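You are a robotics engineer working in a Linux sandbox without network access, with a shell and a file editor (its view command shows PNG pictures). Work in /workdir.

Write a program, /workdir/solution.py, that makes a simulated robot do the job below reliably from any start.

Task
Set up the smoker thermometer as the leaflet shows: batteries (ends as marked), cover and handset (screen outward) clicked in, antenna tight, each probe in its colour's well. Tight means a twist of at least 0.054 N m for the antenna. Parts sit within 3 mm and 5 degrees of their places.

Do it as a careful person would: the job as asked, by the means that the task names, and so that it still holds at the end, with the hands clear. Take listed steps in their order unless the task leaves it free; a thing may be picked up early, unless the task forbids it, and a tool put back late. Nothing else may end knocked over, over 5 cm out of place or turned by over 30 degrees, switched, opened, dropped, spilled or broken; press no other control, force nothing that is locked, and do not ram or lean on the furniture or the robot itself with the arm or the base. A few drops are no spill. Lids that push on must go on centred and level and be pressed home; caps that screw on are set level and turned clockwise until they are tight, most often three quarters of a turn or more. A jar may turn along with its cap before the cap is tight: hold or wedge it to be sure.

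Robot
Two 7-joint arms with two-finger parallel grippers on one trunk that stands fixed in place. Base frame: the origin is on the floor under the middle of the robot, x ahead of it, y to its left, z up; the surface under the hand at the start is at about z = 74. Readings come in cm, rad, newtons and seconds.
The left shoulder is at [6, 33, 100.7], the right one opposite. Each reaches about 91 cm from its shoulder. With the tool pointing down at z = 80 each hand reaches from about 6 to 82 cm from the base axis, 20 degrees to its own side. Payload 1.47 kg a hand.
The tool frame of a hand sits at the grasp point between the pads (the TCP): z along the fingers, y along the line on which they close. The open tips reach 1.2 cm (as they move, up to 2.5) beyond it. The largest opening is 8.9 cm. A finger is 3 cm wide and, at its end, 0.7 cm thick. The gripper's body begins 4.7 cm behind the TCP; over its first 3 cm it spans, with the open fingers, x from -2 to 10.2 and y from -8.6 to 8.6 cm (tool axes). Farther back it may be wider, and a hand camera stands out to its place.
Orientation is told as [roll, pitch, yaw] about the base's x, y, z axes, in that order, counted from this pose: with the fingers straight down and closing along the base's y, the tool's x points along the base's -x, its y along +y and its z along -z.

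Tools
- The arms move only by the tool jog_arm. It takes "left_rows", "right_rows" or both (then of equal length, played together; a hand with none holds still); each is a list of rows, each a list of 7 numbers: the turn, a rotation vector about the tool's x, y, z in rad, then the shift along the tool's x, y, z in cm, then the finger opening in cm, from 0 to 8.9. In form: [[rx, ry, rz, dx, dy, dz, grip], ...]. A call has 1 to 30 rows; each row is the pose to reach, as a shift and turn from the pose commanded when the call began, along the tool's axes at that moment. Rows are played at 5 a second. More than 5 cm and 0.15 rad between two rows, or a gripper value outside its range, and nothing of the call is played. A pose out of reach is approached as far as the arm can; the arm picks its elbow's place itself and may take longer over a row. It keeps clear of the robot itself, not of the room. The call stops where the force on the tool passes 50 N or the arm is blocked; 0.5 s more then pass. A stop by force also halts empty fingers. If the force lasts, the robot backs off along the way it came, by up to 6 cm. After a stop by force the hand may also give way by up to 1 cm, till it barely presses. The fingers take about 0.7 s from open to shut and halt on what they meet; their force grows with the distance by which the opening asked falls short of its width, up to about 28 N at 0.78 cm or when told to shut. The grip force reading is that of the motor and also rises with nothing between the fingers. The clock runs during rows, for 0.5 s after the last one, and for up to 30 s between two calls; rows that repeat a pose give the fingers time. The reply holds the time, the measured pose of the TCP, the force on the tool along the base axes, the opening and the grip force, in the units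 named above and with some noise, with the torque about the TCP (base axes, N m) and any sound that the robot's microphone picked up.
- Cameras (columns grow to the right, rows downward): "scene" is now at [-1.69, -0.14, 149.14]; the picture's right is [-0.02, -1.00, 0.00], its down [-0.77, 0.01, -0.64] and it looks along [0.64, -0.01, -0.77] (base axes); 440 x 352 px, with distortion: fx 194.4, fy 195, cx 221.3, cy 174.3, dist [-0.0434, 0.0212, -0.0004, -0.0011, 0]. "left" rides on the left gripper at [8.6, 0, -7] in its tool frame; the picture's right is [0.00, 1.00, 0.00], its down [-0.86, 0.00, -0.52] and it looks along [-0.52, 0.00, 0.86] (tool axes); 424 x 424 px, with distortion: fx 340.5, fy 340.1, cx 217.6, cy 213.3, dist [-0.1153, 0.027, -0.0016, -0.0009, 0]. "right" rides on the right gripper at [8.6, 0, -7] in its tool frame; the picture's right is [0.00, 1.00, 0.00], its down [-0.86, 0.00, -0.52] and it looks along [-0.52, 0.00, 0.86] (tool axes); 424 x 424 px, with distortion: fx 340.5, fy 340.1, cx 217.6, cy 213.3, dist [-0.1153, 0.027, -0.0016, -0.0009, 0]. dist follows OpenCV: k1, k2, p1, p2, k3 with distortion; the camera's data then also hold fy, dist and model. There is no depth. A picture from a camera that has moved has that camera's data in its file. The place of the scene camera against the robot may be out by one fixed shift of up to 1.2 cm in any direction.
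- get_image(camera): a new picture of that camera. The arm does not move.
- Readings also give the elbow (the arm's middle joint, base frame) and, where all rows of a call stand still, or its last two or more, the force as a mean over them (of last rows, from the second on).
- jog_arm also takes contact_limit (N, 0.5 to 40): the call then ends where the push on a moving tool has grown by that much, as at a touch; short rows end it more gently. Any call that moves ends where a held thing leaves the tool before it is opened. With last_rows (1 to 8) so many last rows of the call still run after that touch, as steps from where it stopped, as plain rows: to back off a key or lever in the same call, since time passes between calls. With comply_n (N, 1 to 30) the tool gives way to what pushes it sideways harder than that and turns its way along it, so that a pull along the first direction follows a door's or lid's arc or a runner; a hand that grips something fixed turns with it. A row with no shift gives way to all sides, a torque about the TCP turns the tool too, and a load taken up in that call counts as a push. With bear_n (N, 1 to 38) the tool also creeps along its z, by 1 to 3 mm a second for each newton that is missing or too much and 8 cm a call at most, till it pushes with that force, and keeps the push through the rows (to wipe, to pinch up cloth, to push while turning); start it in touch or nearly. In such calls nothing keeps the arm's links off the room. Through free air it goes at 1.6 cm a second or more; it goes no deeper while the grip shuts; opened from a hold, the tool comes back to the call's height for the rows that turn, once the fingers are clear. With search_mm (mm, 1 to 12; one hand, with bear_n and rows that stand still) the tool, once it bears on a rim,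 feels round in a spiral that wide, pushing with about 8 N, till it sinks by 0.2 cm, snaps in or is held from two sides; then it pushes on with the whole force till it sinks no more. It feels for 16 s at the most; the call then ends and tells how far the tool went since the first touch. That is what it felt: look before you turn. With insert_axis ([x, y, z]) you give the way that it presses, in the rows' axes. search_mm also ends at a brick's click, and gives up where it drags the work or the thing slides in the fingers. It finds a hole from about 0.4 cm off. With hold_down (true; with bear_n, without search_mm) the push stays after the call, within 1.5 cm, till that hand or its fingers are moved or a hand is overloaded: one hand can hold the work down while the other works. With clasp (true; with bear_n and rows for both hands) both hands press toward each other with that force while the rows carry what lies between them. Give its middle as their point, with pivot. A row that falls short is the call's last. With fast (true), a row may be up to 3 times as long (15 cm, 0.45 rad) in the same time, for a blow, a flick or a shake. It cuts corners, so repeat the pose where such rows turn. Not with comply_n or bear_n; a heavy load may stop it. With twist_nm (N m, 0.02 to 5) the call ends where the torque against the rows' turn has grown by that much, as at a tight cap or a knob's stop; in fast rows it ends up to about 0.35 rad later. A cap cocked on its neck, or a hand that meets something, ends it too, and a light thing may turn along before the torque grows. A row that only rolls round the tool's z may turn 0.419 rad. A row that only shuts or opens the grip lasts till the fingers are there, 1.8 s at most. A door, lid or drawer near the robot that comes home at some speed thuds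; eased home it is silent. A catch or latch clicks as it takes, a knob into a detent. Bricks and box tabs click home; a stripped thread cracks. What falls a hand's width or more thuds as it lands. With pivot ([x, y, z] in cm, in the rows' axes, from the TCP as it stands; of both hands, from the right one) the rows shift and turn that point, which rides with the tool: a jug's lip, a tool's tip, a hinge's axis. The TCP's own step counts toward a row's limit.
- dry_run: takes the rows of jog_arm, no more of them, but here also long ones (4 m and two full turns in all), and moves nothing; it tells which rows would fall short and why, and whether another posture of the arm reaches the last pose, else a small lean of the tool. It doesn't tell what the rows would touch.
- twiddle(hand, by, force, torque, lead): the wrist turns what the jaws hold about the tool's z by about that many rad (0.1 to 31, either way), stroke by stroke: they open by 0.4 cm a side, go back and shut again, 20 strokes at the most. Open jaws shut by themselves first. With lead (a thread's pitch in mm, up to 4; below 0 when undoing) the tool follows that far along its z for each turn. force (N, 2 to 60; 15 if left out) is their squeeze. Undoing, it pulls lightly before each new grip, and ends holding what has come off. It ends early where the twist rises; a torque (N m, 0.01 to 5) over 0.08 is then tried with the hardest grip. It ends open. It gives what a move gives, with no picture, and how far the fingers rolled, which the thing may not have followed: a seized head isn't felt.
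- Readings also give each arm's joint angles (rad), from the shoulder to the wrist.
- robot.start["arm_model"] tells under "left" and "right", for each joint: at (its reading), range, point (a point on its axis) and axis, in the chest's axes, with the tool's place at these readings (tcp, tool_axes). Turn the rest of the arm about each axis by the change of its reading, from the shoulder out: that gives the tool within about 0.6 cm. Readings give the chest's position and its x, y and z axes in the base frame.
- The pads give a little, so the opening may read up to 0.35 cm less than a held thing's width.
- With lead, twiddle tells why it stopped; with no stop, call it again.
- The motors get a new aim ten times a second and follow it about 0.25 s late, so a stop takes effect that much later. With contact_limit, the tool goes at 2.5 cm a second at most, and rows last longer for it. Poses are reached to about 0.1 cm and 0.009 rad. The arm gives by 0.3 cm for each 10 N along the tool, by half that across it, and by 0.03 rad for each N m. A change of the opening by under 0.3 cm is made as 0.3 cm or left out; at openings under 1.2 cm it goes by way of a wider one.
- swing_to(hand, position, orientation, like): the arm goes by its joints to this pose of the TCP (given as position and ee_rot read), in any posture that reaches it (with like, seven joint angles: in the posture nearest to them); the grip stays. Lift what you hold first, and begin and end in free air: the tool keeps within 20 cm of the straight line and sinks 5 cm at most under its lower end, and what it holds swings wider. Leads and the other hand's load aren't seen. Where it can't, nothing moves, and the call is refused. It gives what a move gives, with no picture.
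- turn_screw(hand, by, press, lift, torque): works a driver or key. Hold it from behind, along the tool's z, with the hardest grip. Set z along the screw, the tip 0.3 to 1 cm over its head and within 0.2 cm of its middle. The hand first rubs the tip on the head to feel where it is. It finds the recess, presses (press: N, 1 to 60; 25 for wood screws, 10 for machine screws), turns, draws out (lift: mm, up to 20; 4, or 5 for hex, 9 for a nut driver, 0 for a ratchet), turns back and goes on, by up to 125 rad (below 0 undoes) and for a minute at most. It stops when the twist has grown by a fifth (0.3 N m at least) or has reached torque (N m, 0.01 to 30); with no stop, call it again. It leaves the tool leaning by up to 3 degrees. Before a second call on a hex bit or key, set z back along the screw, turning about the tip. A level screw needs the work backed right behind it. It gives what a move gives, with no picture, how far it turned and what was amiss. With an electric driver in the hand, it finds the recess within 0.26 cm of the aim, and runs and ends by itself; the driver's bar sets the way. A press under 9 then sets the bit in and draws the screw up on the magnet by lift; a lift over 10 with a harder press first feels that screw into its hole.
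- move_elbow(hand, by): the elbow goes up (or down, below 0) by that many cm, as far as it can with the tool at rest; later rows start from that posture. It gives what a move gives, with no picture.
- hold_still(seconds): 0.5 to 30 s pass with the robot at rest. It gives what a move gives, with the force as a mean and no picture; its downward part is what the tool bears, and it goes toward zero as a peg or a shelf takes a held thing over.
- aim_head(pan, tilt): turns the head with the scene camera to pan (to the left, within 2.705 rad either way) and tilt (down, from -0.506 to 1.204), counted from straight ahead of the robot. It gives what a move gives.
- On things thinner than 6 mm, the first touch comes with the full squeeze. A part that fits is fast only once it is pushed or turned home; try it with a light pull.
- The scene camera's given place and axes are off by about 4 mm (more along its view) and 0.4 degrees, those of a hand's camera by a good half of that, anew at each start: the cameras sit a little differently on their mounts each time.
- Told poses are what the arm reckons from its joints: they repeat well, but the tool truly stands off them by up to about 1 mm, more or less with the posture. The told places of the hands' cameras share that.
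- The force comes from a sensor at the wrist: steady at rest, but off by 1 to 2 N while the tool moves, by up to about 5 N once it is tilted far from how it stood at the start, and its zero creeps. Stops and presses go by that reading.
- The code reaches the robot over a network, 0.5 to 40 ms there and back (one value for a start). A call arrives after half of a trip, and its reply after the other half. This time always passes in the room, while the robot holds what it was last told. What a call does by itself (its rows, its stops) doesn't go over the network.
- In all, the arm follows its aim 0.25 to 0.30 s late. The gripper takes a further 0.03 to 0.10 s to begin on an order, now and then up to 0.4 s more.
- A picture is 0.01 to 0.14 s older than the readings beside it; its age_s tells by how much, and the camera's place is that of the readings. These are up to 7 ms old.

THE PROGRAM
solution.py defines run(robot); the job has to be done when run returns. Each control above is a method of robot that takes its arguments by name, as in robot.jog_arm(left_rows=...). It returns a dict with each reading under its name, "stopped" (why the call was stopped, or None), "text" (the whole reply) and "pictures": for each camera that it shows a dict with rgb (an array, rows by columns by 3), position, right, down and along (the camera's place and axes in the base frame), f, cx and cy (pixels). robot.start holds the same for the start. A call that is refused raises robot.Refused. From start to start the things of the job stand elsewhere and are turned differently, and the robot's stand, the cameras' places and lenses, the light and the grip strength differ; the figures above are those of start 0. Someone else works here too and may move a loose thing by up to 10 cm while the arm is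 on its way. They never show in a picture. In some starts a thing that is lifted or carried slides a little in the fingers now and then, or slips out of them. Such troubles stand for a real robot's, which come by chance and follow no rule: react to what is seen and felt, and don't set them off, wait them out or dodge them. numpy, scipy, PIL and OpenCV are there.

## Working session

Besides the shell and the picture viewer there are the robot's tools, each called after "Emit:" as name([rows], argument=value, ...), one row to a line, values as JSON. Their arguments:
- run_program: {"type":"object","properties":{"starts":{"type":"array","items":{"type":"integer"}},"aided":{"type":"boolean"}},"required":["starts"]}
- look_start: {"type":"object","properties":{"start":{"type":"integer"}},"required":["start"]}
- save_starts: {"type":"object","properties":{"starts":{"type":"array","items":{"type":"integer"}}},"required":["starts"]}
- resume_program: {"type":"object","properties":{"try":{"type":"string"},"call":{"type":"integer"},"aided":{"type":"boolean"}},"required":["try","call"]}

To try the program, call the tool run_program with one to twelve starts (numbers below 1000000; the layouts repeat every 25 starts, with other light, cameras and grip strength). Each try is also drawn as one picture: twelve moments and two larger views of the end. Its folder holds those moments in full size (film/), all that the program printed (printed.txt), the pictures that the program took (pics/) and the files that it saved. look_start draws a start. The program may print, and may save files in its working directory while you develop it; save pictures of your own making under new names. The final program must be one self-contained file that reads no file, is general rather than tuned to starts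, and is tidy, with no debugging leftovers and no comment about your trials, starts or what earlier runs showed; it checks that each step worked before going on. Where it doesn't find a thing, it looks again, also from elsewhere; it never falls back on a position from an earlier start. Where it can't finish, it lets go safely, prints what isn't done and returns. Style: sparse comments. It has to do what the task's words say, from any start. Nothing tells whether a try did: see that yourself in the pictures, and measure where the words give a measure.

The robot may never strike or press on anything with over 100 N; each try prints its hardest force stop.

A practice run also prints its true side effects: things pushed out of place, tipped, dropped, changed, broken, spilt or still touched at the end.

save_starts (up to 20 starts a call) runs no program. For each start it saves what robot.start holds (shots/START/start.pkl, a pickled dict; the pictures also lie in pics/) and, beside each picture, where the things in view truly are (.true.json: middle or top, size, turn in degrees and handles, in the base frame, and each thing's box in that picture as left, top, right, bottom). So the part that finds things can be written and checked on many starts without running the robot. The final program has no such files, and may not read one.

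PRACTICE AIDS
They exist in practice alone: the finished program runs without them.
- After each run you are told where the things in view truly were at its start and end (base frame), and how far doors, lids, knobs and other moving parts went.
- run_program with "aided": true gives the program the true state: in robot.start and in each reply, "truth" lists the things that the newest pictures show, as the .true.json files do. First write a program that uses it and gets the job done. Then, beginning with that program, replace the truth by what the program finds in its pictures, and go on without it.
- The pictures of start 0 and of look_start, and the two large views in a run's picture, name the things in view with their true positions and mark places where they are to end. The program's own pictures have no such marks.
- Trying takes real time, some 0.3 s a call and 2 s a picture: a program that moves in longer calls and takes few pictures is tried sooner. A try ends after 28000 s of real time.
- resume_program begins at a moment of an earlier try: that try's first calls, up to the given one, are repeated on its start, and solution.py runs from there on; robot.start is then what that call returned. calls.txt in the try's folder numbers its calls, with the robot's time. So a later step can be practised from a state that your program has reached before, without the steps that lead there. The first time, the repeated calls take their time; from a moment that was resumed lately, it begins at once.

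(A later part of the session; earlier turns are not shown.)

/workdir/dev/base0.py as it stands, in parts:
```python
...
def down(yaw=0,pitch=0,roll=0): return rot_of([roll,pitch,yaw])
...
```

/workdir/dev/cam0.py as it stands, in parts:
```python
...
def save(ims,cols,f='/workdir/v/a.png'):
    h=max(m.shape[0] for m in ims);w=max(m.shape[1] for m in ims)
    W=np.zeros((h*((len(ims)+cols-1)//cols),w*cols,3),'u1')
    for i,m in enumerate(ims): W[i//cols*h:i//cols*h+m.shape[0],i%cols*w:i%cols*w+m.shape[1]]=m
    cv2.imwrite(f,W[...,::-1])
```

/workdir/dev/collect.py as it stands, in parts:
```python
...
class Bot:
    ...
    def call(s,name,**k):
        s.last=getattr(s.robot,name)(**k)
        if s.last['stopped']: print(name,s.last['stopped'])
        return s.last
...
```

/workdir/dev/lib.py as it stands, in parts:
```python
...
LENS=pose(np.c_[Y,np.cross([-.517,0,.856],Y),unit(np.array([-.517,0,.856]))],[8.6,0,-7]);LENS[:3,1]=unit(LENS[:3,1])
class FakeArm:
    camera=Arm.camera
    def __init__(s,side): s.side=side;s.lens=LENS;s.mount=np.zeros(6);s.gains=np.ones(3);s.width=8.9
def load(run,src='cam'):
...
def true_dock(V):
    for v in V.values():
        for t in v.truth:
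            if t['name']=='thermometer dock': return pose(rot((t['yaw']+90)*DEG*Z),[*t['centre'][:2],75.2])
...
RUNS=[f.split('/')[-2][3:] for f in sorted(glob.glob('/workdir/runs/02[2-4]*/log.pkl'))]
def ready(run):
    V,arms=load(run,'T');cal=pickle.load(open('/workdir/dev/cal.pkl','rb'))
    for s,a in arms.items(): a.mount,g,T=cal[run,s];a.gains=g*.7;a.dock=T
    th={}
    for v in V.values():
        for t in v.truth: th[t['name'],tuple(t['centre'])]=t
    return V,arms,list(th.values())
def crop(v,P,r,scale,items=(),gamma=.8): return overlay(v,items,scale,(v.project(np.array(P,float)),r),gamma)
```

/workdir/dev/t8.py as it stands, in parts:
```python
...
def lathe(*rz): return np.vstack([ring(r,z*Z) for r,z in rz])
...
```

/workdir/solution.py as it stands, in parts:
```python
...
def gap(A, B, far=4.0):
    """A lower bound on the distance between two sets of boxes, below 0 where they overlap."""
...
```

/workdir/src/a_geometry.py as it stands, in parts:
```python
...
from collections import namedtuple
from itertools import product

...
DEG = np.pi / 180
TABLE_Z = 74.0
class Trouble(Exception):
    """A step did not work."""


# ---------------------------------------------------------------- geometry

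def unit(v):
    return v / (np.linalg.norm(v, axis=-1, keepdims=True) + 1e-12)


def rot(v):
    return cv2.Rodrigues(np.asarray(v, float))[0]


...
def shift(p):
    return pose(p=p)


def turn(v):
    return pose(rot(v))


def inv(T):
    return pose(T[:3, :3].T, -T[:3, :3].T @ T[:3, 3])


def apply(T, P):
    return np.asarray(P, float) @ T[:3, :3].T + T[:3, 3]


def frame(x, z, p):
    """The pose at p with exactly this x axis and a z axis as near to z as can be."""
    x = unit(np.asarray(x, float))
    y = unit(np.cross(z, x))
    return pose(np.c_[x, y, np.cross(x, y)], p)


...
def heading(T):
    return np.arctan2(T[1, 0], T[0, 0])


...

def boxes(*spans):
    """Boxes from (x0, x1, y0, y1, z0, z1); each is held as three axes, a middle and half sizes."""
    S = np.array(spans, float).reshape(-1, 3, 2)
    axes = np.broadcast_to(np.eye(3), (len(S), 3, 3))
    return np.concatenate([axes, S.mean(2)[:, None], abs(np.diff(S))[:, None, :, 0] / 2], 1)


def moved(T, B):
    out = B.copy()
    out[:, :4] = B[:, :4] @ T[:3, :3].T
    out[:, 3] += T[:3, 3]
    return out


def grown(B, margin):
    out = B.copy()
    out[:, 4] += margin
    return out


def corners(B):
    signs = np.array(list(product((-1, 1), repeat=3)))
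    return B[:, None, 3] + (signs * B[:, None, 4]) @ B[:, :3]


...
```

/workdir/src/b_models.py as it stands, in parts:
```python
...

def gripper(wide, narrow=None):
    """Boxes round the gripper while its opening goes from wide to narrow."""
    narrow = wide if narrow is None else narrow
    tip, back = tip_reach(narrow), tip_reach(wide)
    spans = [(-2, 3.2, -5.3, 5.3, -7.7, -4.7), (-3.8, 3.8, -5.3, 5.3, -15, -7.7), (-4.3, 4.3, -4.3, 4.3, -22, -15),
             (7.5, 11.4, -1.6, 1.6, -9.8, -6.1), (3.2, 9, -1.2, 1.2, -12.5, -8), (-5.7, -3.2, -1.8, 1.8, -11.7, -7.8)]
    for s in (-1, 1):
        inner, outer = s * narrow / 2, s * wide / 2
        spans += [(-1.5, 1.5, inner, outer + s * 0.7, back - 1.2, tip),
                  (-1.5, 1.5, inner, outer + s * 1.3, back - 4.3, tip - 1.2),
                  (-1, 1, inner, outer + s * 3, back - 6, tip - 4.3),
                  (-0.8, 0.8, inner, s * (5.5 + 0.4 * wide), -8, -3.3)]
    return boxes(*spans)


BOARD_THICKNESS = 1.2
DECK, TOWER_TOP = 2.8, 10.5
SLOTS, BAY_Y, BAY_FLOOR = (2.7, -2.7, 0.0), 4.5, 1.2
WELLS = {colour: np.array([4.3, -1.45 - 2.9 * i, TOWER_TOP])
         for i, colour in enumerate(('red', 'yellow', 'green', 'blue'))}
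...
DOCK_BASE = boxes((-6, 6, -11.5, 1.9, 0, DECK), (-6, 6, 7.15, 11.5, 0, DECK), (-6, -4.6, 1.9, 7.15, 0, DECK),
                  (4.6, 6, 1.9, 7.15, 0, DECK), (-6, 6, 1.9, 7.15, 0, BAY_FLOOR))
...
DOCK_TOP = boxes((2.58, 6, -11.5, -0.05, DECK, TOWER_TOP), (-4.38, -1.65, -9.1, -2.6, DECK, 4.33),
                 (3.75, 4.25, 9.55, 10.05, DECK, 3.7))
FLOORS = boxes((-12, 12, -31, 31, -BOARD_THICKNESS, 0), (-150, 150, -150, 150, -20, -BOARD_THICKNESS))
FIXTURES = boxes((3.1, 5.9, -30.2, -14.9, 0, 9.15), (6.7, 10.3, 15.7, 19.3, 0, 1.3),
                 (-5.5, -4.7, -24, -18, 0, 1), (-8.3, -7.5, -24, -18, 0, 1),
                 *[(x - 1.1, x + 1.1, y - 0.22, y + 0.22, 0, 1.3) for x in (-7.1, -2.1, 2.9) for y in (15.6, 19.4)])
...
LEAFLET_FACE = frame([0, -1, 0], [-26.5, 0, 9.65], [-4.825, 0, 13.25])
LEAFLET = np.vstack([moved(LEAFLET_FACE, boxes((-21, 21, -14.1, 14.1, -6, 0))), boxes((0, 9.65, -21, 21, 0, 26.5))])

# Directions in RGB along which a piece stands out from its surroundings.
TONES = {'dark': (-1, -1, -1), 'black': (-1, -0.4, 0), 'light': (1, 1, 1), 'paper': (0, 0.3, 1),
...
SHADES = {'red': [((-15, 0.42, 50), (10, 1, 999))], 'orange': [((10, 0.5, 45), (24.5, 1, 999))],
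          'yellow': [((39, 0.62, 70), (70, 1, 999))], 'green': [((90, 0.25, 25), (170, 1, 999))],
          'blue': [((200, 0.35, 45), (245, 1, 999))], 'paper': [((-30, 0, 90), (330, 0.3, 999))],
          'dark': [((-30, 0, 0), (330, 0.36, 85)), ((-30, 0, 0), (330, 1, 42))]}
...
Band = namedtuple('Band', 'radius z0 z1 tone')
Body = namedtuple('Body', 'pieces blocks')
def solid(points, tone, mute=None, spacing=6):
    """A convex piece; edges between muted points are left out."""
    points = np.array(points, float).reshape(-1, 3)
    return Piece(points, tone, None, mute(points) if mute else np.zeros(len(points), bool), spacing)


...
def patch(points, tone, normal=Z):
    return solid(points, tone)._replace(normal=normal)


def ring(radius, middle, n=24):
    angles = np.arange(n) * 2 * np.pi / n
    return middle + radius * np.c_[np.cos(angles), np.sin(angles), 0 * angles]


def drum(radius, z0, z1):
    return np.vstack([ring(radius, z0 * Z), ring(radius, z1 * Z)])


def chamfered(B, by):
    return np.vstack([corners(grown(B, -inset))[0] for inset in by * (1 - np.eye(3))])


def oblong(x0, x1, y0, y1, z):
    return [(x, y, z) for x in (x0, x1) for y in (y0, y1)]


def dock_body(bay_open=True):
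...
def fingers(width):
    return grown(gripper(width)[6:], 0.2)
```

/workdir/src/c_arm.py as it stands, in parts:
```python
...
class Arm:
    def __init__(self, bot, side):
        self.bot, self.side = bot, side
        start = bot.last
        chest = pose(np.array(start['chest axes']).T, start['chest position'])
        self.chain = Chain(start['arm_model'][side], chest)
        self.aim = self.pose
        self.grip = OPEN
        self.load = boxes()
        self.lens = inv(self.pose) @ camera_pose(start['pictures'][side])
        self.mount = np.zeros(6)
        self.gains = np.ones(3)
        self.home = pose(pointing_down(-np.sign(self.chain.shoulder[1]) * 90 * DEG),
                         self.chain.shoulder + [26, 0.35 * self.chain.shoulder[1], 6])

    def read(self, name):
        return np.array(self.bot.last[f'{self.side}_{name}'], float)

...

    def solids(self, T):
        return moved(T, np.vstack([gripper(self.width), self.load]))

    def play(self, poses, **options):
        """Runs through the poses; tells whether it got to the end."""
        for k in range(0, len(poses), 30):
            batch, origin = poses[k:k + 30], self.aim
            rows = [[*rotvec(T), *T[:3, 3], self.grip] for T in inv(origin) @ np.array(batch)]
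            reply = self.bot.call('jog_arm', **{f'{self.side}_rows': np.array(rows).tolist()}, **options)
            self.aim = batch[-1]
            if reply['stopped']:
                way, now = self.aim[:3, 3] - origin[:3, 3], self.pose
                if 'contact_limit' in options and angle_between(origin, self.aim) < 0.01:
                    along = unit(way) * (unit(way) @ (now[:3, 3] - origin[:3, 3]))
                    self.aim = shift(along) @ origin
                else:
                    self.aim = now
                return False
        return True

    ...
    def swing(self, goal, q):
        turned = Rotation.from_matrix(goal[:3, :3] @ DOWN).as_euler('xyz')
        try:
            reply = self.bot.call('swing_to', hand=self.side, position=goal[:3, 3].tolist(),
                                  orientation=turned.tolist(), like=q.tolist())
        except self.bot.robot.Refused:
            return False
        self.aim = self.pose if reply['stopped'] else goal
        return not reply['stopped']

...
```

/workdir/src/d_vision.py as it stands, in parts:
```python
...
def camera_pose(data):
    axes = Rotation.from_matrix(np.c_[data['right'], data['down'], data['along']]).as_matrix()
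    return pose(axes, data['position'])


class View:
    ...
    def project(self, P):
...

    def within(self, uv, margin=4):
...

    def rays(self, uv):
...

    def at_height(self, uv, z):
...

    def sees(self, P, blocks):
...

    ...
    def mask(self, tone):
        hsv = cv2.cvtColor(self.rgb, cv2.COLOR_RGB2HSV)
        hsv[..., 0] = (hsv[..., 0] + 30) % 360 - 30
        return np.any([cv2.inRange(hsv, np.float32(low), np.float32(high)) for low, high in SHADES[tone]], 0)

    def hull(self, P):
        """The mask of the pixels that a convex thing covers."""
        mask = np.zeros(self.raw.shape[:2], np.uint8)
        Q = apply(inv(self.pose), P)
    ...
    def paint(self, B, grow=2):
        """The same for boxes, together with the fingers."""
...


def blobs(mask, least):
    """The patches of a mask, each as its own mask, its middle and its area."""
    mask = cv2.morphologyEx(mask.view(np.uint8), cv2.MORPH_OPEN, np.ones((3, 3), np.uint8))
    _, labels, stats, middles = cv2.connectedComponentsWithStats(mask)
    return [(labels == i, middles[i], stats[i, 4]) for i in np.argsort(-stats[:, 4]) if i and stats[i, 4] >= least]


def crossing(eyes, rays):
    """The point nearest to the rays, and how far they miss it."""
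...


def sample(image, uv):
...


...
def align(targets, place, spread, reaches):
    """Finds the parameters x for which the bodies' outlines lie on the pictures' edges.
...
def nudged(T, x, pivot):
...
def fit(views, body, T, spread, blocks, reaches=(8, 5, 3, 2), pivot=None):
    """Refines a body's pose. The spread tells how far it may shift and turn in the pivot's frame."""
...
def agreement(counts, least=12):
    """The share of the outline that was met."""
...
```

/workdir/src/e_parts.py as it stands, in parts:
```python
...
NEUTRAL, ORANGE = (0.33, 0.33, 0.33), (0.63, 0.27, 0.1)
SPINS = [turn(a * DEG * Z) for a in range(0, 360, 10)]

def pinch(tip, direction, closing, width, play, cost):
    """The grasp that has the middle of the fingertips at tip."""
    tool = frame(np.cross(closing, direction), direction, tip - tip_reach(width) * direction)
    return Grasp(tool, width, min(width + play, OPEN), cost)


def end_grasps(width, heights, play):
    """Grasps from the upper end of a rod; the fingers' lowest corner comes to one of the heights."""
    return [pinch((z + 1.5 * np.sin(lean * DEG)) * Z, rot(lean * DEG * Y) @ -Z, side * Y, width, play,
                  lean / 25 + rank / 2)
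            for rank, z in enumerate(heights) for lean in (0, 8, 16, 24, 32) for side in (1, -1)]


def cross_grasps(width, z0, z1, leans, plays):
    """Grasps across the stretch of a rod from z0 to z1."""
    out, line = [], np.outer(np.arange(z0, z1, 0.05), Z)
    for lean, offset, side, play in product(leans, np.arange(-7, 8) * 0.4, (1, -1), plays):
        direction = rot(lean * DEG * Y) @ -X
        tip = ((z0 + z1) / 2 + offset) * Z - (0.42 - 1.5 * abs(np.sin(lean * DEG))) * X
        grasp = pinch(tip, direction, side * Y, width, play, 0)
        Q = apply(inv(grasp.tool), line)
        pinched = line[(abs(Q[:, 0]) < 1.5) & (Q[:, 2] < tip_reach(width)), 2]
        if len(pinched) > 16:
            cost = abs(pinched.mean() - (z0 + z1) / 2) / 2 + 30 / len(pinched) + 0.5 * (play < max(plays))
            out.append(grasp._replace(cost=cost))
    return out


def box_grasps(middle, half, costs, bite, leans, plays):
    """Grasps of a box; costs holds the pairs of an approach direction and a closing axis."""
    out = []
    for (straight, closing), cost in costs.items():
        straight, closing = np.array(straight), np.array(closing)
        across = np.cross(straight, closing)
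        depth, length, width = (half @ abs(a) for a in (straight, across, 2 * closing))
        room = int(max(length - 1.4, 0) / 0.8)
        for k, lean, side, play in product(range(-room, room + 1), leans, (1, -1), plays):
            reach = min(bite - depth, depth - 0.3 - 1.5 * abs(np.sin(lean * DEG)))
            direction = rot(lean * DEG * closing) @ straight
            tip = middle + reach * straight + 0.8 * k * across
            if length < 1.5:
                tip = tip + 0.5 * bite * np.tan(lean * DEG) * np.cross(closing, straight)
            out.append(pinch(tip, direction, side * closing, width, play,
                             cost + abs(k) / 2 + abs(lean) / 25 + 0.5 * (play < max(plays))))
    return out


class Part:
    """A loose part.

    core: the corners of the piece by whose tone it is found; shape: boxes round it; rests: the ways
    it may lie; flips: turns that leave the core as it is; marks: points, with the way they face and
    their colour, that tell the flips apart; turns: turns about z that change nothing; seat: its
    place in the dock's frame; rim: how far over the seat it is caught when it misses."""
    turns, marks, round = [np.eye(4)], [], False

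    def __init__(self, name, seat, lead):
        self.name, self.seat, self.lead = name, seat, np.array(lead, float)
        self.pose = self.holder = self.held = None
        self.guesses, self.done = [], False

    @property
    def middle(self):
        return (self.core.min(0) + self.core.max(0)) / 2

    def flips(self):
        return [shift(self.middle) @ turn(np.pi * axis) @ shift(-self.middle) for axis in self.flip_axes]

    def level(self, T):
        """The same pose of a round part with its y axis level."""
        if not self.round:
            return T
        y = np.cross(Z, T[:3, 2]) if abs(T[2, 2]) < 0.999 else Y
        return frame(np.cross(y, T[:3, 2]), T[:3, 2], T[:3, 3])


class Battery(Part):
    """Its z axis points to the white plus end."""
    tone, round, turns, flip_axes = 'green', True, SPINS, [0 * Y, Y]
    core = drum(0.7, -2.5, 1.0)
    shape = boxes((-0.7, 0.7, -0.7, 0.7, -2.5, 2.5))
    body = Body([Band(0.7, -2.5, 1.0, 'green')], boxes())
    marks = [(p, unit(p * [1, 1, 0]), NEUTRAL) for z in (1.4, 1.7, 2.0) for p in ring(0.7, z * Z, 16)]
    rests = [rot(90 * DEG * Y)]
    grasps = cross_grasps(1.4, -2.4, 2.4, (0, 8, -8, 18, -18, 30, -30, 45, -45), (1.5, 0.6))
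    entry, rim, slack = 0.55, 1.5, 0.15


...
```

```bash
cd /workdir && python - <<'E'
p='src/b_models.py';s=open(p).read()
s=s.replace('''def drum(radius, z0, z1):
    return np.vstack([ring(radius, z0 * Z), ring(radius, z1 * Z)])
''','''def lathe(*profile):
    return np.vstack([ring(radius, z * Z) for radius, z in profile])
''')
s=s.replace("def gripper(wide, narrow=None):","@lru_cache(256)\ndef gripper(wide, narrow=None):")
s=s.replace("FLOORS = boxes(","TOWER_MARKS = boxes((2.5, 6, -11.5, 0, 8.3, TOWER_TOP))\nFLOORS = boxes(")
s=s.replace("# Directions in RGB","""# Where to look for loose parts, and where to lay one down, in the board's frame.
AREAS = [(-3, 25), (11, 10), (-4, -23), (-14, 2), (-20, 26), (-20, -26), (14, 32), (12, -14), (0, 46), (0, -46),
         (-28, 0)]
RESTING_PLACES = [(-20, y) for y in (0, 8, -8, 16, -16, 24, -24)]

# Directions in RGB""")
open(p,'w').write(s)
p='src/a_geometry.py';s=open(p).read()
s=s.replace("from itertools","from functools import lru_cache\nfrom itertools")
s=s.replace("def boxes(*spans):",'''def distance(A, B):
    return np.linalg.norm(A[:3, 3] - B[:3, 3])


def lean(T):
    """How far a tool leans from pointing straight down."""
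    return np.arccos(np.clip(-T[2, 2], -1, 1))


def boxes(*spans):''')
open(p,'w').write(s)

p='src/e_parts.py';s=open(p).read()
a=s.index('class Part:')
s=s[:a].replace('lean * DEG','tilt * DEG').replace('for lean in','for tilt in').replace('lean / 25','tilt / 25').replace('for lean,','for tilt,').replace('for k, lean,','for k, tilt,').replace('abs(lean)','abs(tilt)').replace('leans','tilts')+'''class Part:
    """A loose part.

    core: the corners of the piece by whose tone it is found; shape: boxes round it; rests: the ways
    it may lie, the safest first; flip_axes: half turns that leave the core as it is; marks: points,
    with the way they face and their colour, that tell those flips apart; turns: turns about z that
    change nothing; seat: its place in the dock's frame; entry and rim: its height over the seat when
    it has gone in freely and when it has missed; play: how far it may be off and still go in."""
    turns, marks, round = [np.eye(4)], [], False

    def __init__(self, name, seat, lead):
        self.name, self.seat, self.lead = name, seat, np.array(lead, float)
        self.place = self.holder = self.held = None
        self.guesses, self.failed, self.done = [], [], False
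        self.middle = (self.core.min(0) + self.core.max(0)) / 2
        self.flips = [shift(self.middle) @ turn(np.pi * axis) @ shift(-self.middle) for axis in self.flip_axes]

    @property
    def pose(self):
        return self.holder.aim @ self.held if self.holder else self.place

    def levelled(self, T):
        """The same pose, for a round part with its y axis level."""
        if not self.round:
            return T
        y = np.cross(Z, T[:3, 2]) if abs(T[2, 2]) < 0.995 else Y
        return frame(np.cross(y, T[:3, 2]), T[:3, 2], T[:3, 3])


class Battery(Part):
    """Its z axis points to the white plus end."""
    tone, round, turns, flip_axes = 'green', True, SPINS, [0 * Y, Y]
    core = lathe((0.7, -2.5), (0.7, 1.0))
    shape = boxes((-0.7, 0.7, -0.7, 0.7, -2.5, 2.5))
    body = Body([Band(0.7, -2.5, 1.0, 'green')], boxes())
    marks = [(p, unit(p * [1, 1, 0]), NEUTRAL) for p in lathe((0.7, 1.4), (0.7, 1.7), (0.7, 2.0))]
    rests = [rot(90 * DEG * Y)]
    grasps = cross_grasps(1.4, -2.4, 2.4, (0, 8, -8, 18, -18, 30, -30, 45, -45), (1.5, 0.6))
    entry, rim, play = 0.55, 1.5, 0.14


class Cover(Part):
    """Its x axis is the long one and its tab points along z."""
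    tone, turns, flip_axes = 'dark', [np.eye(4), turn(np.pi * Z)], [0 * X, X]
    shape = boxes((-5, 5, -3, 3, -0.1, 0.1), (-1.7, 1.7, -0.7, 0.7, 0.1, 1.4),
                  (4.2, 4.55, -2.55, 2.55, -0.8, -0.1), (-4.55, -4.2, -2.55, 2.55, -0.8, -0.1))
    core = corners(shape)[0]
    body = Body([solid(P, 'any' if i == 1 else 'dark') for i, P in enumerate(corners(shape))], shape)
    rests = [np.eye(3), rot(25 * DEG * X), rot(-25 * DEG * X)]
    grasps = (box_grasps(0.75 * Z, shape[1, 4], {((0, 0, -1), (0, 1, 0)): 0, ((0, 0, -1), (1, 0, 0)): 1},
                         1.0, (0, 8, -8, 16, -16), (2.4, 1.2))
              + box_grasps(0 * Z, np.array([4, 3, 1.0]), {((0, 0, 1), (0, 1, 0)): 2}, 1.4, (0,), (2.4,)))
    entry, rim, play = 0.13, 0.72, 0.14


class Antenna(Part):
    """Its origin is at the threaded end."""
    tone, round, turns, flip_axes = 'dark', True, SPINS, [0 * Y, Y]
    core = lathe((0.63, 0), (0.63, 7.8))
    shape = boxes((-0.9, 0.9, -0.9, 0.9, 0, 2.3), (-0.63, 0.63, -0.63, 0.63, 2.3, 7.8))
    body = Body([solid(lathe((0.9, 0), (0.9, 2.2), (0.63, 2.7)), 'dark', None, 4),
                 solid(lathe((0.63, 2.2), (0.63, 7.2), (0.4, 7.8)), 'dark', None, 4)], boxes())
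    rests = [rot(93 * DEG * Y), np.eye(3)]
    grasps = end_grasps(1.27, (4.4, 3.2), 2.2) + cross_grasps(1.27, 2.8, 7.2, (-30, -45, -60), (1.5,))
    entry, rim, play = 0.5, 0.9, 0.18


class Probe(Part):
    """Its origin is at the needle's point."""
    round, turns, flip_axes = True, SPINS, [0 * Y, Y]
    core = lathe((0.45, 8.8), (0.75, 9.0), (0.75, 11.7), (0.5, 12.1))
    shape = boxes((-0.75, 0.75, -0.75, 0.75, 8.8, 12.1), (-0.2, 0.2, -0.2, 0.2, 0, 8.8))
    rests = [rot(86 * DEG * Y), np.eye(3)]
    grasps = end_grasps(1.5, (9.4,), 1.2) + cross_grasps(1.5, 9, 11.7, (0, -15, -30, -45), (1.5,))
    entry, rim, play = 7.6, 8.8, 0.3

    def __init__(self, colour):
        super().__init__(f'{colour} probe', shift(WELLS[colour] - 8.8 * Z), (4.5, -22.5, 10.8))
        self.tone = colour
        self.guesses = [shift([4.5, -16.5 - 4 * k, 0.4]) for k in range(4)]
        needle = solid(lathe((0.02, 0), (0.2, 0.8), (0.2, 8.8)), 'any', lambda P: P[:, 2] > 8, 4)
        self.body = Body([solid(self.core, colour, None, 4), needle], boxes((-0.55, 0.55, -0.55, 0.55, 9, 11.7)))


class Handset(Part):
    """Its screen faces -x and lies toward +z, above the buttons."""
    tone, flip_axes = 'orange', [0 * X, X, Y, Z]
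    shape = boxes((-0.9, 0.9, -2.8, 2.8, -3.9, 3.9))
    core = chamfered(shape, 0.2)
    body = Body([solid(core, 'orange')], boxes())
    marks = [(np.array([x, y, z]), np.sign(x) * X, NEUTRAL if x < 0 < z else ORANGE)
             for x in (-0.9, 0.9) for y in (-0.8, 0.8) for z in (-2.2, -1.9, 1.9, 2.2)]
    rests = [rot(90 * DEG * Y), np.eye(3), rot(90 * DEG * X)]
    grasps = box_grasps(0 * Z, shape[0, 4], {
        (tuple(s * d), tuple(c)): cost for s in (1, -1) for d, c, cost in (
            (X, Y, 0), (Z, Y, 0), (X, Z, 1.5), (Z, X, 1), (Y, X, 1))}, 1.7, (0, 12, -12, 24, -24), (2.2, 1.0))
    entry, rim, play = 0.15, 1.5, 0.13
'''
s=s.replace("def pinch(tip, direction, closing, width, play, cost)","def pinch(tip, direction, closing, width, spare, cost)").replace("width + play","width + spare").replace("heights, play)","heights, spare)").replace("width, play,","width, spare,").replace("side, play in","side, spare in").replace("plays","spares").replace("(play <","(spare <")
open(p,'w').write(s)

p='src/d_vision.py';s=open(p).read()
s=s.replace("""        return np.any([cv2.inRange(hsv, np.float32(low), np.float32(high)) for low, high in SHADES[tone]], 0)
""","""        return np.any([cv2.inRange(hsv, np.float32(low), np.float32(high)) for low, high in SHADES[tone]], 0)

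    def shows(self, mask, P):
        return sample(mask.astype(np.float32), self.project(P))
""")
s=s.replace('''def blobs(mask, least):
    """The patches of a mask, each as its own mask, its middle and its area."""
    mask = cv2.morphologyEx(mask.view(np.uint8), cv2.MORPH_OPEN, np.ones((3, 3), np.uint8))
''','''def filled(mask):
    out = mask.astype(np.uint8)
    cv2.drawContours(out, cv2.findContours(out, cv2.RETR_EXTERNAL, cv2.CHAIN_APPROX_SIMPLE)[0], -1, 1, -1)
    return out > 0


def blobs(mask, least):
    """The patches of a mask, each as its own mask, its middle and its area."""
    mask = cv2.morphologyEx(filled(mask).view(np.uint8), cv2.MORPH_OPEN, np.ones((3, 3), np.uint8))
''')
open(p,'w').write(s)
E
cat > src/f_recognition.py <<'E'


# ---------------------------------------------------------------- recognising things

def spot_dock(view):
    """The dock's pose, from the coloured wells, or None."""
    height = TABLE_Z + BOARD_THICKNESS
    green, blue = ([view.at_height(b[1], height + TOWER_TOP)[0] for b in blobs(view.mask(tone), 20)[:12]]
                   for tone in ('green', 'blue'))
    best, most = None, 0.5
    for g, b in product(green, blue):
        if abs(np.linalg.norm(g - b) - 2.9) < 0.7:
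            for yaw in (0, -0.12, 0.12):
                T = frame(rot(yaw * Z) @ np.cross(g - b, Z), Z, (g + b) / 2)
                T = T @ shift(-(WELLS['green'] + WELLS['blue']) / 2)
                T, counts = fit([view], dock_body(False), T, (2, 2, 0.002, 0.002, 0.002, 0.2), boxes(),
                                (14, 10, 6, 3, 2))
                if agreement(counts, 80) > most:
                    best, most = T, agreement(counts, 80)
    return best


def calibrate(arm, views, dock):
    """Fits the dock and the camera's seat on the hand to several pictures at once."""
    targets = [(v, dock_body(), moved(v.tool, fingers(v.width))) for v in views]

    def place(x):
        camera = arm.camera @ pose(rot(x[9:]), x[6:9])
        return [inv(v.tool @ camera) @ nudged(dock, x, dock) for v in views]

    spread = (1, 1, 0.002, 0.002, 0.002, 0.05, 0.4, 0.4, 0.6, 0.006, 0.006, 0.006)
    x, counts = align(targets, place, spread, (14, 10, 6, 3, 2, 2))
    if agreement(counts) < 0.6:
        raise Trouble('the dock looks different from different sides')
    arm.camera = arm.camera @ pose(rot(x[9:]), x[6:9])
    return nudged(dock, x, dock)


def balance(arm, views, dock):
    """Sets the camera's gains so that the dock's deck is a fixed grey."""
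    P = apply(dock, list(product(np.linspace(-1, 2, 4), np.r_[-11:2, 8:12], [DECK])))
    blocks = moved(dock, DOCK_TOP)
    arm.gains = arm.gains * 70 / np.median(np.vstack([v.colours(P)[v.sees(P, blocks)] for v in views]), 0)


def plus_side(views, dock, slot):
    """Which way along y the mark in a slot has its plus end: the end that is not green."""
    blocks, votes = moved(dock, np.vstack([DOCK_BASE, DOCK_TOP])), 0.0
    P = apply(dock, [(slot, y, BAY_FLOOR + 0.02) for y in (3.3, 5.75)])
    for view in views:
        votes += (view.sees(P, blocks) * (2 * view.shows(view.mask('green'), P) - 1)) @ [1, -1]
    return 1 if votes > 0 else -1


def spot_leaflet(views, board):
    """The pose of the leaflet that stands behind the board, or None."""
    border = [(x, -13.7) for x in np.linspace(-20, 20, 21)] + [(s * 20.6, y) for s in (1, -1) for y in range(-12, 0)]
    inside = apply(LEAFLET_FACE, np.c_[border, np.zeros(len(border))])
    outside = apply(LEAFLET_FACE, np.c_[np.array(border) * 1.06, np.zeros(len(border))])
    tries = np.array([board @ pose(rot(yaw * DEG * Z), (x, y, -BOARD_THICKNESS)) for x, y, yaw in product(
        np.arange(22.5, 38, 0.7), np.arange(-16, 17, 1.0), range(-15, 16, 3))])
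    scores = np.zeros(len(tries))
    for view, (points, sign) in product(views, ((inside, 1), (outside, -1))):
        P = points @ tries[:, :3, :3].transpose(0, 2, 1) + tries[:, None, :3, 3]
        usable = ~view.paint(moved(board, np.vstack([FLOORS[:1], DOCK_TOP, FIXTURES])))
        paper = view.shows((2.0 * view.mask('paper') - 1) * usable, P)
        scores += sign * (paper * view.within(view.project(P))).sum(1)
    sheet = patch(apply(LEAFLET_FACE, oblong(-21, 21, -14.1, 14.1, 0)), 'paper', LEAFLET_FACE[:3, 2])
    T, counts = fit(views, Body([sheet], boxes()), tries[scores.argmax()], (1, 1, 0.002, 0.002, 0.002, 0.05),
                    moved(board, np.vstack([DOCK_TOP, FIXTURES])))
    return T if counts[:, 1].sum() > 25 else None


def overlap(part, T, sightings):
    """How well the core's outline covers the patches that were seen."""
    shared = whole = 0
    for view, blob, usable in sightings:
        covered = view.hull(apply(T, part.core)) & usable
        shared += np.count_nonzero(covered & blob)
        whole += np.count_nonzero(covered | blob)
    return shared / max(whole, 1)


def mismatch(part, T, views, blocks):
    """How far the colours at a part's marks are from what they should be."""
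    misses = []
    for view in views if part.marks else ():
        points, normals, colours = map(np.array, zip(*part.marks))
        P = apply(T, points)
        facing = (normals @ T[:3, :3].T * unit(view.pose[:3, 3] - P)).sum(1) > 0.3
        rgb = view.colours(P)
        miss = abs(rgb / (rgb.sum(1, keepdims=True) + 1) - colours).sum(1) + 0.2 * np.maximum(1 - rgb.max(1) / 150, 0)
        misses += list(np.minimum(miss, 0.4)[facing & view.sees(P, blocks)])
    return np.mean(misses) if misses else 0.15


def likeness(part, T, counts, views, blocks):
    """From 0 to 1: how well both the edges and the tone bear out a fitted pose."""
    P = apply(T, part.middle + np.vstack([k * (part.core - part.middle) for k in (0.3, 0.55, 0.8)]))
    tones = np.concatenate([v.shows(filled(v.mask(part.tone)), P)[v.sees(P, blocks)] for v in views])
    return agreement(counts) * min(1, 1.2 * tones.sum() / max(len(tones), 5))


def rough_poses(part, views, usable, spot):
    """Poses that roughly explain the patches of the part's tone near a spot."""
    size, options = np.ptp(part.core, axis=0).max(), []
    for view, mask in zip(views, usable):
        eye = view.pose[:3, 3]
        found = [(view, blob, mask, view.rays(middle)[0])
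                 for blob, middle, _ in blobs(view.mask(part.tone) & mask, 40)[:12]]
        options.append([f for f in found if np.linalg.norm(np.cross(f[3], spot - eye)) < 4 + size / 2])
    pairs = []
    for seen in product(*options):
        point, miss = crossing([f[0].pose[:3, 3] for f in seen], [f[3] for f in seen])
        if miss < 0.4 + size / 6 and point[2] > TABLE_Z - 1.5:
            pairs.append((np.linalg.norm(point - spot), point, [f[:3] for f in seen]))
    poses = []
    for (_, point, sightings), rest in product(sorted(pairs, key=lambda p: p[0])[:2], part.rests):
        yaws = [0] if part.round and rest[2, 2] > 0.99 else range(0, 180, 12)
        tries = [pose(rot(yaw * DEG * Z) @ rest, point) @ shift(-part.middle) for yaw in yaws]
        poses.append(max(((overlap(part, T, sightings), T) for T in tries), key=lambda p: p[0]))
    return [T for score, T in sorted(poses, key=lambda p: -p[0])[:3] if score > 0.3]


def refine(part, T, views, blocks, reaches=(14, 9, 5, 3, 2), spread=(1, 1, 1, 0.25, 0.25, 0.25)):
    """The fitted pose of a loose part and its likeness."""
    pivot = shift(apply(T, part.middle))
    if part.round and T[2, 2] > 0.995:
        spread = (*spread[:3], 0.003, 0.003, 0.003)
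    T, counts = fit(views, part.body, T, spread, blocks, reaches, pivot)
    return part.levelled(T), likeness(part, T, counts, views, blocks)


def best_flip(part, T, views, blocks):
    """The likeliest of the poses that share the core's outline, and its likeness."""
    results = []
    for k, flip in enumerate(part.flips):
        F, score = refine(part, T @ flip, views, blocks, (6, 3, 2))
        results.append((score - 4 * mismatch(part, F, views, blocks) - 0.01 * k + 0.03 * F[2, 2], F, score))
    return max(results, key=lambda r: r[0])[1:]


def recognise(part, views, spot, guesses, blocks, lookalikes):
    """The pose of the part near the spot, or None."""
    for T in guesses:
        F, score = refine(part, T, views, blocks, (6, 4, 2), (0.4, 0.4, 0.2, 0.1, 0.1, 0.1))
        if score > 0.7 and distance(F, T) < 1:
            return best_flip(part, F, views, blocks)[0] if part.marks else F
    usable = [~view.paint(lookalikes) for view in views]
    fits = [refine(part, T, views, blocks) for T in rough_poses(part, views, usable, spot)]
    if not fits:
        return None
    T, score = best_flip(part, max(fits, key=lambda f: f[1])[0], views, blocks)
    return T if score > 0.5 else None
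E
python - <<'E'
p='/workdir/src/c_arm.py';s=open(p).read()
s=s.replace("""        self.load = boxes()
        self.lens = inv(self.pose) @ camera_pose(start['pictures'][side])
        self.mount = np.zeros(6)
""","""        self.part = self.gripped = None
        self.camera = inv(self.pose) @ camera_pose(start['pictures'][side])
""")
a=s.index('    @property\n    def camera');b=s.index('    def play(')
s=s[:a]+'''    def solids(self, T):
        load = moved(self.part.held, self.part.shape) if self.part else boxes()
        return moved(T, np.vstack([gripper(round(self.width, 1)), load]))

    def command(self, name, **arguments):
        reply = self.bot.call(name, **arguments)
        if self.part and reply['stopped'] and 'as was asked' not in reply['stopped']:
            self.bot.call('hold_still', seconds=0.5)
        if self.part and abs(self.width - self.gripped) > 0.5:
            self.aim = self.pose
            raise Slipped(f'the {self.part.name} slipped')
        return reply

'''+s[b:]
s=s.replace("reply = self.bot.call('jog_arm'","reply = self.command('jog_arm'").replace("""reply = self.bot.call('swing_to', hand=self.side, position=goal[:3, 3].tolist(),
                                  orientation""","""reply = self.command('swing_to', hand=self.side, position=goal[:3, 3].tolist(),
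                                 orientation""")
open(p,'w').write(s)
p='/workdir/src/a_geometry.py';s=open(p).read()
s=s.replace('''    """A step did not work."""
''','''    """A step did not work."""


class Slipped(Trouble):
    """A held part left the fingers."""
''')
open(p,'w').write(s)
p='/workdir/dev/lib.py';s=open(p).read()
s=s.replace("    camera=Arm.camera\n","").replace("s.lens=LENS;s.mount=np.zeros(6);","s.camera=LENS;").replace("a.mount,g,T=cal[run,s];","m,g,T=cal[run,s];a.camera=LENS@pose(rot(m[3:]),m[:3]);")
open(p,'w').write(s)
E
cat > dev/t9.py <<'E'
from lib import *
print([len(P.grasps) for P in(Battery,Cover,Antenna,Probe,Handset)])
for run in RUNS:
    t0=time.time();V,arms=load(run);D=true_dock(V);T=spot_dock(V['s0'])
    if T is None: print(run,'NO DOCK');continue
    e0=(inv(D)@T)[:2,3];vs=[V[n] for n in 's0 c0 c1 c2'.split() if n in V];T=calibrate(arms['left'],vs,T);balance(arms['left'],vs,T)
    L=spot_leaflet([V['s0'],V['back']],T);lt=[t for v in V.values() for t in v.truth if 'leaflet' in t['name']][0]
    print(run[6:],e0,(inv(D)@T)[:3,3],[plus_side(vs,T,s) for s in SLOTS],None if L is None else np.r_[L[:2,3]-lt['centre'][:2],heading(L)/DEG-90-lt['yaw']].round(1),round(time.time()-t0,1))
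E
cd dev; python t9.py
```

```text
[428, 54, 76, 66, 840]
100 [-0.116  0.233] [-0.084 -0.09  -0.   ] [-1, -1, -1] [-0.1 -0.7  0.4] 0.7
102 [0.144 0.505] [ 0.026  0.034 -0.   ] [-1, -1, -1] [ 0.1 -0.1  0.5] 0.8
101 [0.344 0.356] [-0.047 -0.042 -0.   ] [-1, -1, -1] [-0.1 -0.5 -0.2] 0.7
103 [0.147 0.101] [ 0.     0.042 -0.   ] [-1, -1, -1] [0.1 0.3 0.2] 0.7
104 [ 0.047 -0.023] [-0.053 -0.047  0.   ] [-1, -1, -1] [-0.   0.   0.2] 0.7
105 [0.084 0.013] [0.023 0.006 0.   ] [-1, -1, -1] [ 0.1 -0.4  0. ] 0.7
106 [0.17  0.293] [ 0.024  0.036 -0.   ] [-1, -1, -1] [ 0.1  0.1 -0.1] 0.7
107 [ 0.127 -0.124] [0.012 0.051 0.   ] [-1, -1, -1] [ 0.2 -0.2  0.6] 0.7
108 [0.165 0.048] [ 0.029  0.059 -0.   ] [-1, -1, -1] [-0.3  5.4  0.2] 0.7
109 [0.262 0.539] [ 0.021  0.056 -0.   ] [-1, -1, -1] [ 0.  -0.4  0.7] 0.7
110 [-0.025  0.121] [-0.009 -0.008  0.   ] [-1, -1, -1] [ 0.1 -1.1 -0.4] 0.7
111 [0.413 0.321] [-0.029 -0.047 -0.   ] [-1, -1, -1] [-0.1 -1.5 -0.6] 0.7
112 [0.264 0.3  ] [-0.08  -0.017 -0.   ] [-1, -1, -1] [-0.3  5.2  0.3] 0.7
113 [0.164 0.182] [ 0.027  0.032 -0.   ] [-1, -1, -1] [ 0.1 -0.8  0.3] 0.6
114 [0.239 0.145] [ 0.     0.092 -0.   ] [-1, -1, -1] [-0.  -0.5 -0.2] 0.6
115 [-0.042  0.193] [-0.017 -0.027  0.   ] [-1, -1, -1] [  2.    1.9 -13.5] 0.7
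116 [-0.069  0.005] [ 0.024  0.01  -0.   ] [-1, -1, -1] [0.1 0.3 0.5] 0.6
117 [0.274 0.034] [ 0.052 -0.007 -0.   ] [-1, -1, -1] [ 0.2 -0.9  0.2] 0.7
118 [-0.114  0.1  ] [-0.097 -0.019  0.   ] [-1, -1, -1] [-0.   0.5 -0.2] 0.7
119 [-0.262 -0.146] [-0.021 -0.011 -0.   ] [-1, -1, -1] [-0.  -0.7  0.2] 0.7
120 [0.009 0.037] [ 0.061  0.101 -0.   ] [-1, -1, -1] [ 0.1 -0.5  0.4] 0.7
121 [0.136 0.238] [ 0.013 -0.022  0.   ] [-1, -1, -1] [ 0.1 -0.1  0.2] 0.7
_start122 NO DOCK
123 [0.303 0.095] [ 0.006 -0.029 -0.   ] [-1, -1, -1] [ 0.1 -1.   0.2] 0.7
124 [-0.277 -0.07 ] [-0.064 -0.009 -0.   ] [-1, -1, -1] [-0.1  0.6 -0.3] 0.6
```

```bash
cd /workdir && python - <<'E'
p='src/f_recognition.py';s=open(p).read()
a=s.index('    height = TABLE_Z + BOARD');b=s.index('def calibrate')
s=s[:a]+'''    height = TABLE_Z + BOARD_THICKNESS + TOWER_TOP
    seen = {tone: [view.at_height(b[1], height)[0] for b in blobs(view.mask(tone), 20)[:12]] for tone in WELLS}
    best, most = None, 0.5
    for first, second in (('green', 'blue'), ('red', 'green')):
        for a, b, yaw in product(seen[first], seen[second], (0, -0.12, 0.12)):
            if abs(np.linalg.norm(a - b) - np.linalg.norm(WELLS[first] - WELLS[second])) < 0.7:
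                T = frame(rot(yaw * Z) @ np.cross(a - b, Z), Z, a) @ shift(-WELLS[first])
                T, counts = fit([view], dock_body(False), T, (2, 2, 0.002, 0.002, 0.002, 0.2), boxes(),
                                (14, 10, 6, 3, 2))
                if agreement(counts, 80) > most:
                    best, most = T, agreement(counts, 80)
    return best


'''+s[b:]
a=s.index('    border = [');b=s.index('def overlap')
s=s[:a]+'''    def rim(by):
        foot = [(x, -14.1 + by, 0) for x in np.linspace(-20, 20, 21)]
        return apply(LEAFLET_FACE, foot + [(s * (21 - by), y, 0) for s in (1, -1) for y in range(-13, -6)])

    tries = np.array([board @ pose(rot(yaw * DEG * Z), (x, y, -BOARD_THICKNESS)) for x, y, yaw in product(
        np.arange(22.5, 38, 0.7), np.arange(-16, 17, 1.0), range(-14, 15, 2))])
    blocks, scores = moved(board, np.vstack([FLOORS[:1], DOCK_TOP, FIXTURES])), np.zeros(len(tries))
    for view in views:
        usable = ~view.paint(blocks)
        paper = view.mask('paper') & usable
        inside, outside = (rim(by) @ tries[:, :3, :3].transpose(0, 2, 1) + tries[:, None, :3, 3] for by in (0.6, -0.8))
        both = view.within(view.project(inside)) & view.within(view.project(outside))
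        scores += (both * view.shows(paper, inside) * view.shows(usable & ~paper, outside)).sum(1)
    tent = [(x, y, z) for y in (-21, 21) for x, z in ((-9.65, 0), (9.65, 0), (0, 26.5))]
    T, counts = fit(views, Body([solid(tent, 'paper')], boxes()), tries[scores.argmax()],
                    (1, 1, 0.002, 0.002, 0.002, 0.05), blocks)
    return T if counts[:, 1].sum() > 25 else None


'''+s[b:]
open(p,'w').write(s)
E
cd dev; python t9.py | awk '{printf "%s ", $1; for(i=NF-5;i<=NF;i++) printf "%s ", $i; print ""}' | column -c 200
```

```text
bash: column: command not found
```

```bash
cd /workdir && cat > dev/t10.py <<'E'
from lib import *
# recognition against truth on stored views
bad=[];E={}
for run in RUNS:
    V,arms,th=ready(run);D=true_dock(V);fixed=moved(D,np.vstack([DOCK_BASE,DOCK_TOP,grown(FIXTURES,-.1)]))
    lt=[t for t in th if 'leaflet' in t['name']][0];lf=moved(pose(rot((lt['yaw']+90)*DEG*Z),[*lt['centre'][:2],74]),LEAFLET)
    for t in th:
        c=np.array(t['centre']);n=t['name'];I=np.eye(4);look=[lf,moved(D,TOWER_MARKS)];g=[]
        if n=='battery': P=Battery(n,I,c)
        elif n=='battery cover': P=Cover(n,I,c);look+=[moved(D,np.vstack([DOCK_BASE,DOCK_TOP])),moved(D@shift([8.5,17.5,0]),Antenna.shape)]
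        elif n=='handset': P=Handset(n,I,c)
        elif n=='antenna': P=Antenna(n,I,c);look+=[moved(D,np.vstack([DOCK_BASE,DOCK_TOP]))];g=[D@shift([8.5,17.5,0])]
        elif 'probe' in n: P=Probe(n.split()[0]);g=[D@x for x in P.guesses];c=c+4.4*Z
        else: continue
        pts=c+ring(1.5 if n in('battery','antenna') or 'probe' in n else 3.5,.8*Z,8)
        vs=sorted([v for k,v in V.items() if isinstance(k,str) and v.sees(pts,fixed).mean()>.8 and 19<np.linalg.norm(v.pose[:3,3]-c)<46],key=lambda v:np.linalg.norm(v.pose[:3,3]-c))
        pr=[(a,b) for a in vs for b in vs if unit(a.pose[:3,3]-c)@unit(b.pose[:3,3]-c)<np.cos(20*DEG)]
        if not pr: continue
        t0=time.time();T=recognise(P,list(pr[0]),c+[.8,-.8,.3],g,fixed,np.vstack(look));dt=time.time()-t0
        if T is None: print(run,n,'NONE',[v.name for v in pr[0]]);bad.append((pr[0],c,P,None));continue
        mid=apply(T,(corners(P.shape).reshape(-1,3).min(0)+corners(P.shape).reshape(-1,3).max(0))/2)
        ax=T[:3,2] if n=='battery' else T[:3,1]
        dy=(np.arctan2(ax[1],ax[0])/DEG-t['yaw']);dy=(dy+180)%360-180 if n=='battery' else (dy+90)%180-90 if not P.round else 0
        e=np.r_[mid-t['centre'],dy,dt];E.setdefault(n.split()[-1],[]).append(e)
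        ok=abs(e[:3]).max()<.3 and abs(dy)<4 and (n=='battery' or (T[2,0]<-.8 if n=='handset' and t['tilt']>40 else T[2,2]>.9))
        if not ok: print(run,n,e,T[2,:3],[v.name for v in pr[0]]);bad.append((pr[0],c,P,T))
for k,e in E.items(): print(k,len(e),np.median(e,0),np.percentile(np.abs(e),90,axis=0))
if bad: save([crop(v,c,60,2,[] if T is None else [(P.body,T,boxes())]) for vs,c,P,T in bad[:12] for v in vs],8)
E
cd dev; python t10.py
```

```text
_start100 handset [ 0.015 -0.022 -0.093  0.259  0.182] [ 0.986 -0.047 -0.158] ['handset', 'right']
_start102 handset [-0.048  0.107 -0.121 -0.235  0.183] [1.    0.004 0.014] ['handset', 'rack']
_start101 handset [ 0.001  0.056 -0.03   0.282  0.201] [ 1.     0.001 -0.   ] ['handset', 'rack']
_start103 battery cover [-0.052  0.025 -0.65  -0.63   0.184] [ 0.002 -0.027 -1.   ] ['cover', 'left']
_start103 handset [ 0.001  0.058 -0.015 -0.515  0.184] [1.    0.002 0.006] ['handset', 'right']
_start104 battery cover [ 0.015 -0.059 -0.755 -0.227  0.17 ] [-0.006  0.087 -0.996] ['left', 'c0']
_start105 handset [-0.006 -0.098 -0.06   0.679  0.207] [ 1.    -0.027 -0.   ] ['handset', 'rack']
_start106 battery [   1.043   -1.242   -0.025 -179.242    0.085] [-1.    -0.     0.022] ['cover', 'left']
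_start106 battery cover [ 0.001  0.107 -0.645  0.935  0.196] [-0.146  0.029 -0.989] ['cover', 'left']
_start106 handset [ 0.009  0.076 -0.114 -0.014  0.189] [ 1.    -0.007  0.01 ] ['handset', 'c5']
_start107 battery [ -3.095  -1.086   0.545 -13.353   0.113] [-0.999  0.     0.04 ] ['antenna', 'cover']
_start107 handset [-0.042  0.051 -0.054 -0.19   0.181] [ 1.    -0.002  0.007] ['handset', 'c4']
_start108 handset [ 0.101  0.038  0.037 -0.409  0.185] [0.974 0.048 0.22 ] ['handset', 'right']
_start109 handset [ 0.015  0.024 -0.041 -0.306  0.185] [ 0.961 -0.01   0.276] ['handset', 'right']
_start110 battery [  -0.426   -5.309   -0.071 -178.026    0.117] [-1.    -0.    -0.017] ['b0', 'left']
_start110 handset [ 0.051 -0.02  -0.01  -0.387  0.182] [ 1.    -0.002  0.006] ['handset', 'right']
_start111 handset [ 0.025 -0.034 -0.11   0.014  0.204] [1.    0.003 0.014] ['handset', 'c5']
_start112 battery cover [-0.033 -0.326 -0.725  0.048  0.238] [-0.17   0.231 -0.958] ['cover', 'left']
_start112 handset [-0.043 -0.013 -0.024  0.16   0.193] [ 1.     0.002 -0.002] ['handset', 'c4']
_start114 handset [ 0.009  0.03   0.049 -0.023  0.198] [1.    0.006 0.018] ['handset', 'c4']
_start115 handset [ 0.053 -0.118 -0.18  -0.948  0.194] [ 1.    -0.013 -0.004] ['handset', 'c5']
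_start116 handset [ 0.002 -0.042 -0.012 -0.52   0.197] [ 0.97  -0.183  0.158] ['handset', 'c3']
_start117 handset [-0.091  0.068 -0.041 -0.231  0.265] [ 1.     0.004 -0.007] ['handset', 'right']
_start118 handset [ 0.021  0.036 -0.009  0.132  0.184] [ 1.    -0.005 -0.005] ['handset', 'right']
_start119 handset [-0.05  -0.072 -0.067  0.253  0.199] [ 1.    -0.014  0.009] ['handset', 'c5']
_start120 handset [-0.07   0.126 -0.018  0.081  0.195] [ 1.     0.002 -0.026] ['handset', 'right']
_start121 handset [-0.045 -0.052 -0.029  0.166  0.183] [ 0.972 -0.161  0.169] ['handset', 'right']
_start122 handset [-0.162  0.108  0.057  0.267  0.186] [1.   0.01 0.02] ['handset', 'right']
_start123 handset [-0.103  0.082 -0.09  -0.259  0.192] [ 0.999  0.03  -0.016] ['handset', 'c5']
_start124 handset [-0.124  0.056 -0.159 -0.439  0.2  ] [ 0.98  -0.031  0.197] ['handset', 'rack']
probe 96 [-0.007  0.027  0.062  0.     0.065] [0.079 0.119 0.108 0.    0.09 ]
battery 66 [-0.012  0.009 -0.008 -0.082  0.089] [0.113 0.121 0.123 1.371 0.111]
cover 16 [-0.02  -0.027  0.024  0.069  0.188] [0.087 0.136 0.688 0.616 0.222]
antenna 25 [-0.006  0.003 -0.002  0.     0.023] [0.071 0.088 0.065 0.    0.024]
handset 24 [-0.002  0.033 -0.041 -0.019  0.191] [0.103 0.108 0.119 0.518 0.203]
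```

```bash
cd /workdir && python - <<'E'
p='src/f_recognition.py';s=open(p).read()
s=s.replace("""        results.append((score - 4 * mismatch(part, F, views, blocks) - 0.01 * k + 0.03 * F[2, 2], F, score))
""","""        afloat = max(abs(gap(moved(F, part.shape), blocks)) - 0.15, 0)
        odds = score - 4 * mismatch(part, F, views, blocks) - 0.5 * min(afloat, 1) + 0.06 * F[2, 2] - 0.005 * k
        results.append((odds, F, score))
""")
open(p,'w').write(s)
p='dev/t10.py';s=open(p).read()
s=s.replace("T[2,0]<-.8","T[2,0]>.8").replace("np.vstack([DOCK_BASE,DOCK_TOP,grown(FIXTURES,-.1)])","np.vstack([DOCK_BASE,DOCK_TOP,grown(FIXTURES,-.1),FLOORS])")
open(p,'w').write(s)
E
cd dev; python t10.py;  python t9.py | awk '{printf "%s:", $1; for(i=NF-3;i<NF;i++) printf "%s ", $i; printf "| "}'
```

```text
_start106 battery [   1.043   -1.242   -0.025 -179.242    0.085] [-1.    -0.     0.022] ['cover', 'left']
_start107 battery [ -3.095  -1.086   0.545 -13.353   0.117] [-0.999  0.     0.04 ] ['antenna', 'cover']
_start110 battery [  -0.426   -5.309   -0.071 -178.026    0.117] [-1.    -0.    -0.017] ['b0', 'left']
_start122 battery cover [ 0.341  0.172 -2.16   7.58   0.152] [0.087 0.437 0.895] ['cover', 'left']
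probe 96 [-0.007  0.027  0.062  0.     0.065] [0.079 0.119 0.108 0.    0.09 ]
battery 66 [-0.012  0.009 -0.008 -0.082  0.088] [0.113 0.121 0.12  1.371 0.116]
cover 16 [-0.017 -0.019  0.024  0.024  0.188] [0.087 0.138 0.141 0.788 0.226]
antenna 25 [-0.006  0.003 -0.002  0.     0.023] [0.071 0.088 0.065 0.    0.026]
handset 24 [-0.002  0.032 -0.041 -0.016  0.19 ] [0.102 0.108 0.119 0.516 0.235]
[428,:54, 76, 66, | 100:[-0.1 -0.7 0.4] | 102:0.1 -0.1 0.5] | 101:[-0.1 -0.5 -0.2] | 103:[0.1 0.3 0.2] | 104:[-0. 0.1 0.2] | 105:-0.4 0. ] | 106:0.1 0.1 -0.1] | 107:0.2 -0.2 0.6] | 108:0.4 -6.2 0.2] | 109:0. -0.4 0.7] | 110:0.1 -1.2 -0.4] | 111:[-0.1 -0.6 -0.5] | 112:[-0. 0.1 0.3] | 113:[0.1 0.1 0.2] | 114:0. -0.3 -0.2] | 115:[-0.1 1.3 -0.2] | 116:[0.1 0.2 0.5] | 117:0.2 -1.1 0.2] | 118:[-0. 0.5 -0.2] | 119:[-0. -0.7 0.2] | 120:0.1 -0.5 0.4] | 121:0.1 -0. 0.2] | 122:0.1 -1.1 -0.1] | 123:[0.1 0.1 0.2] | 124:[-0.2 4. -0.3] | 
```

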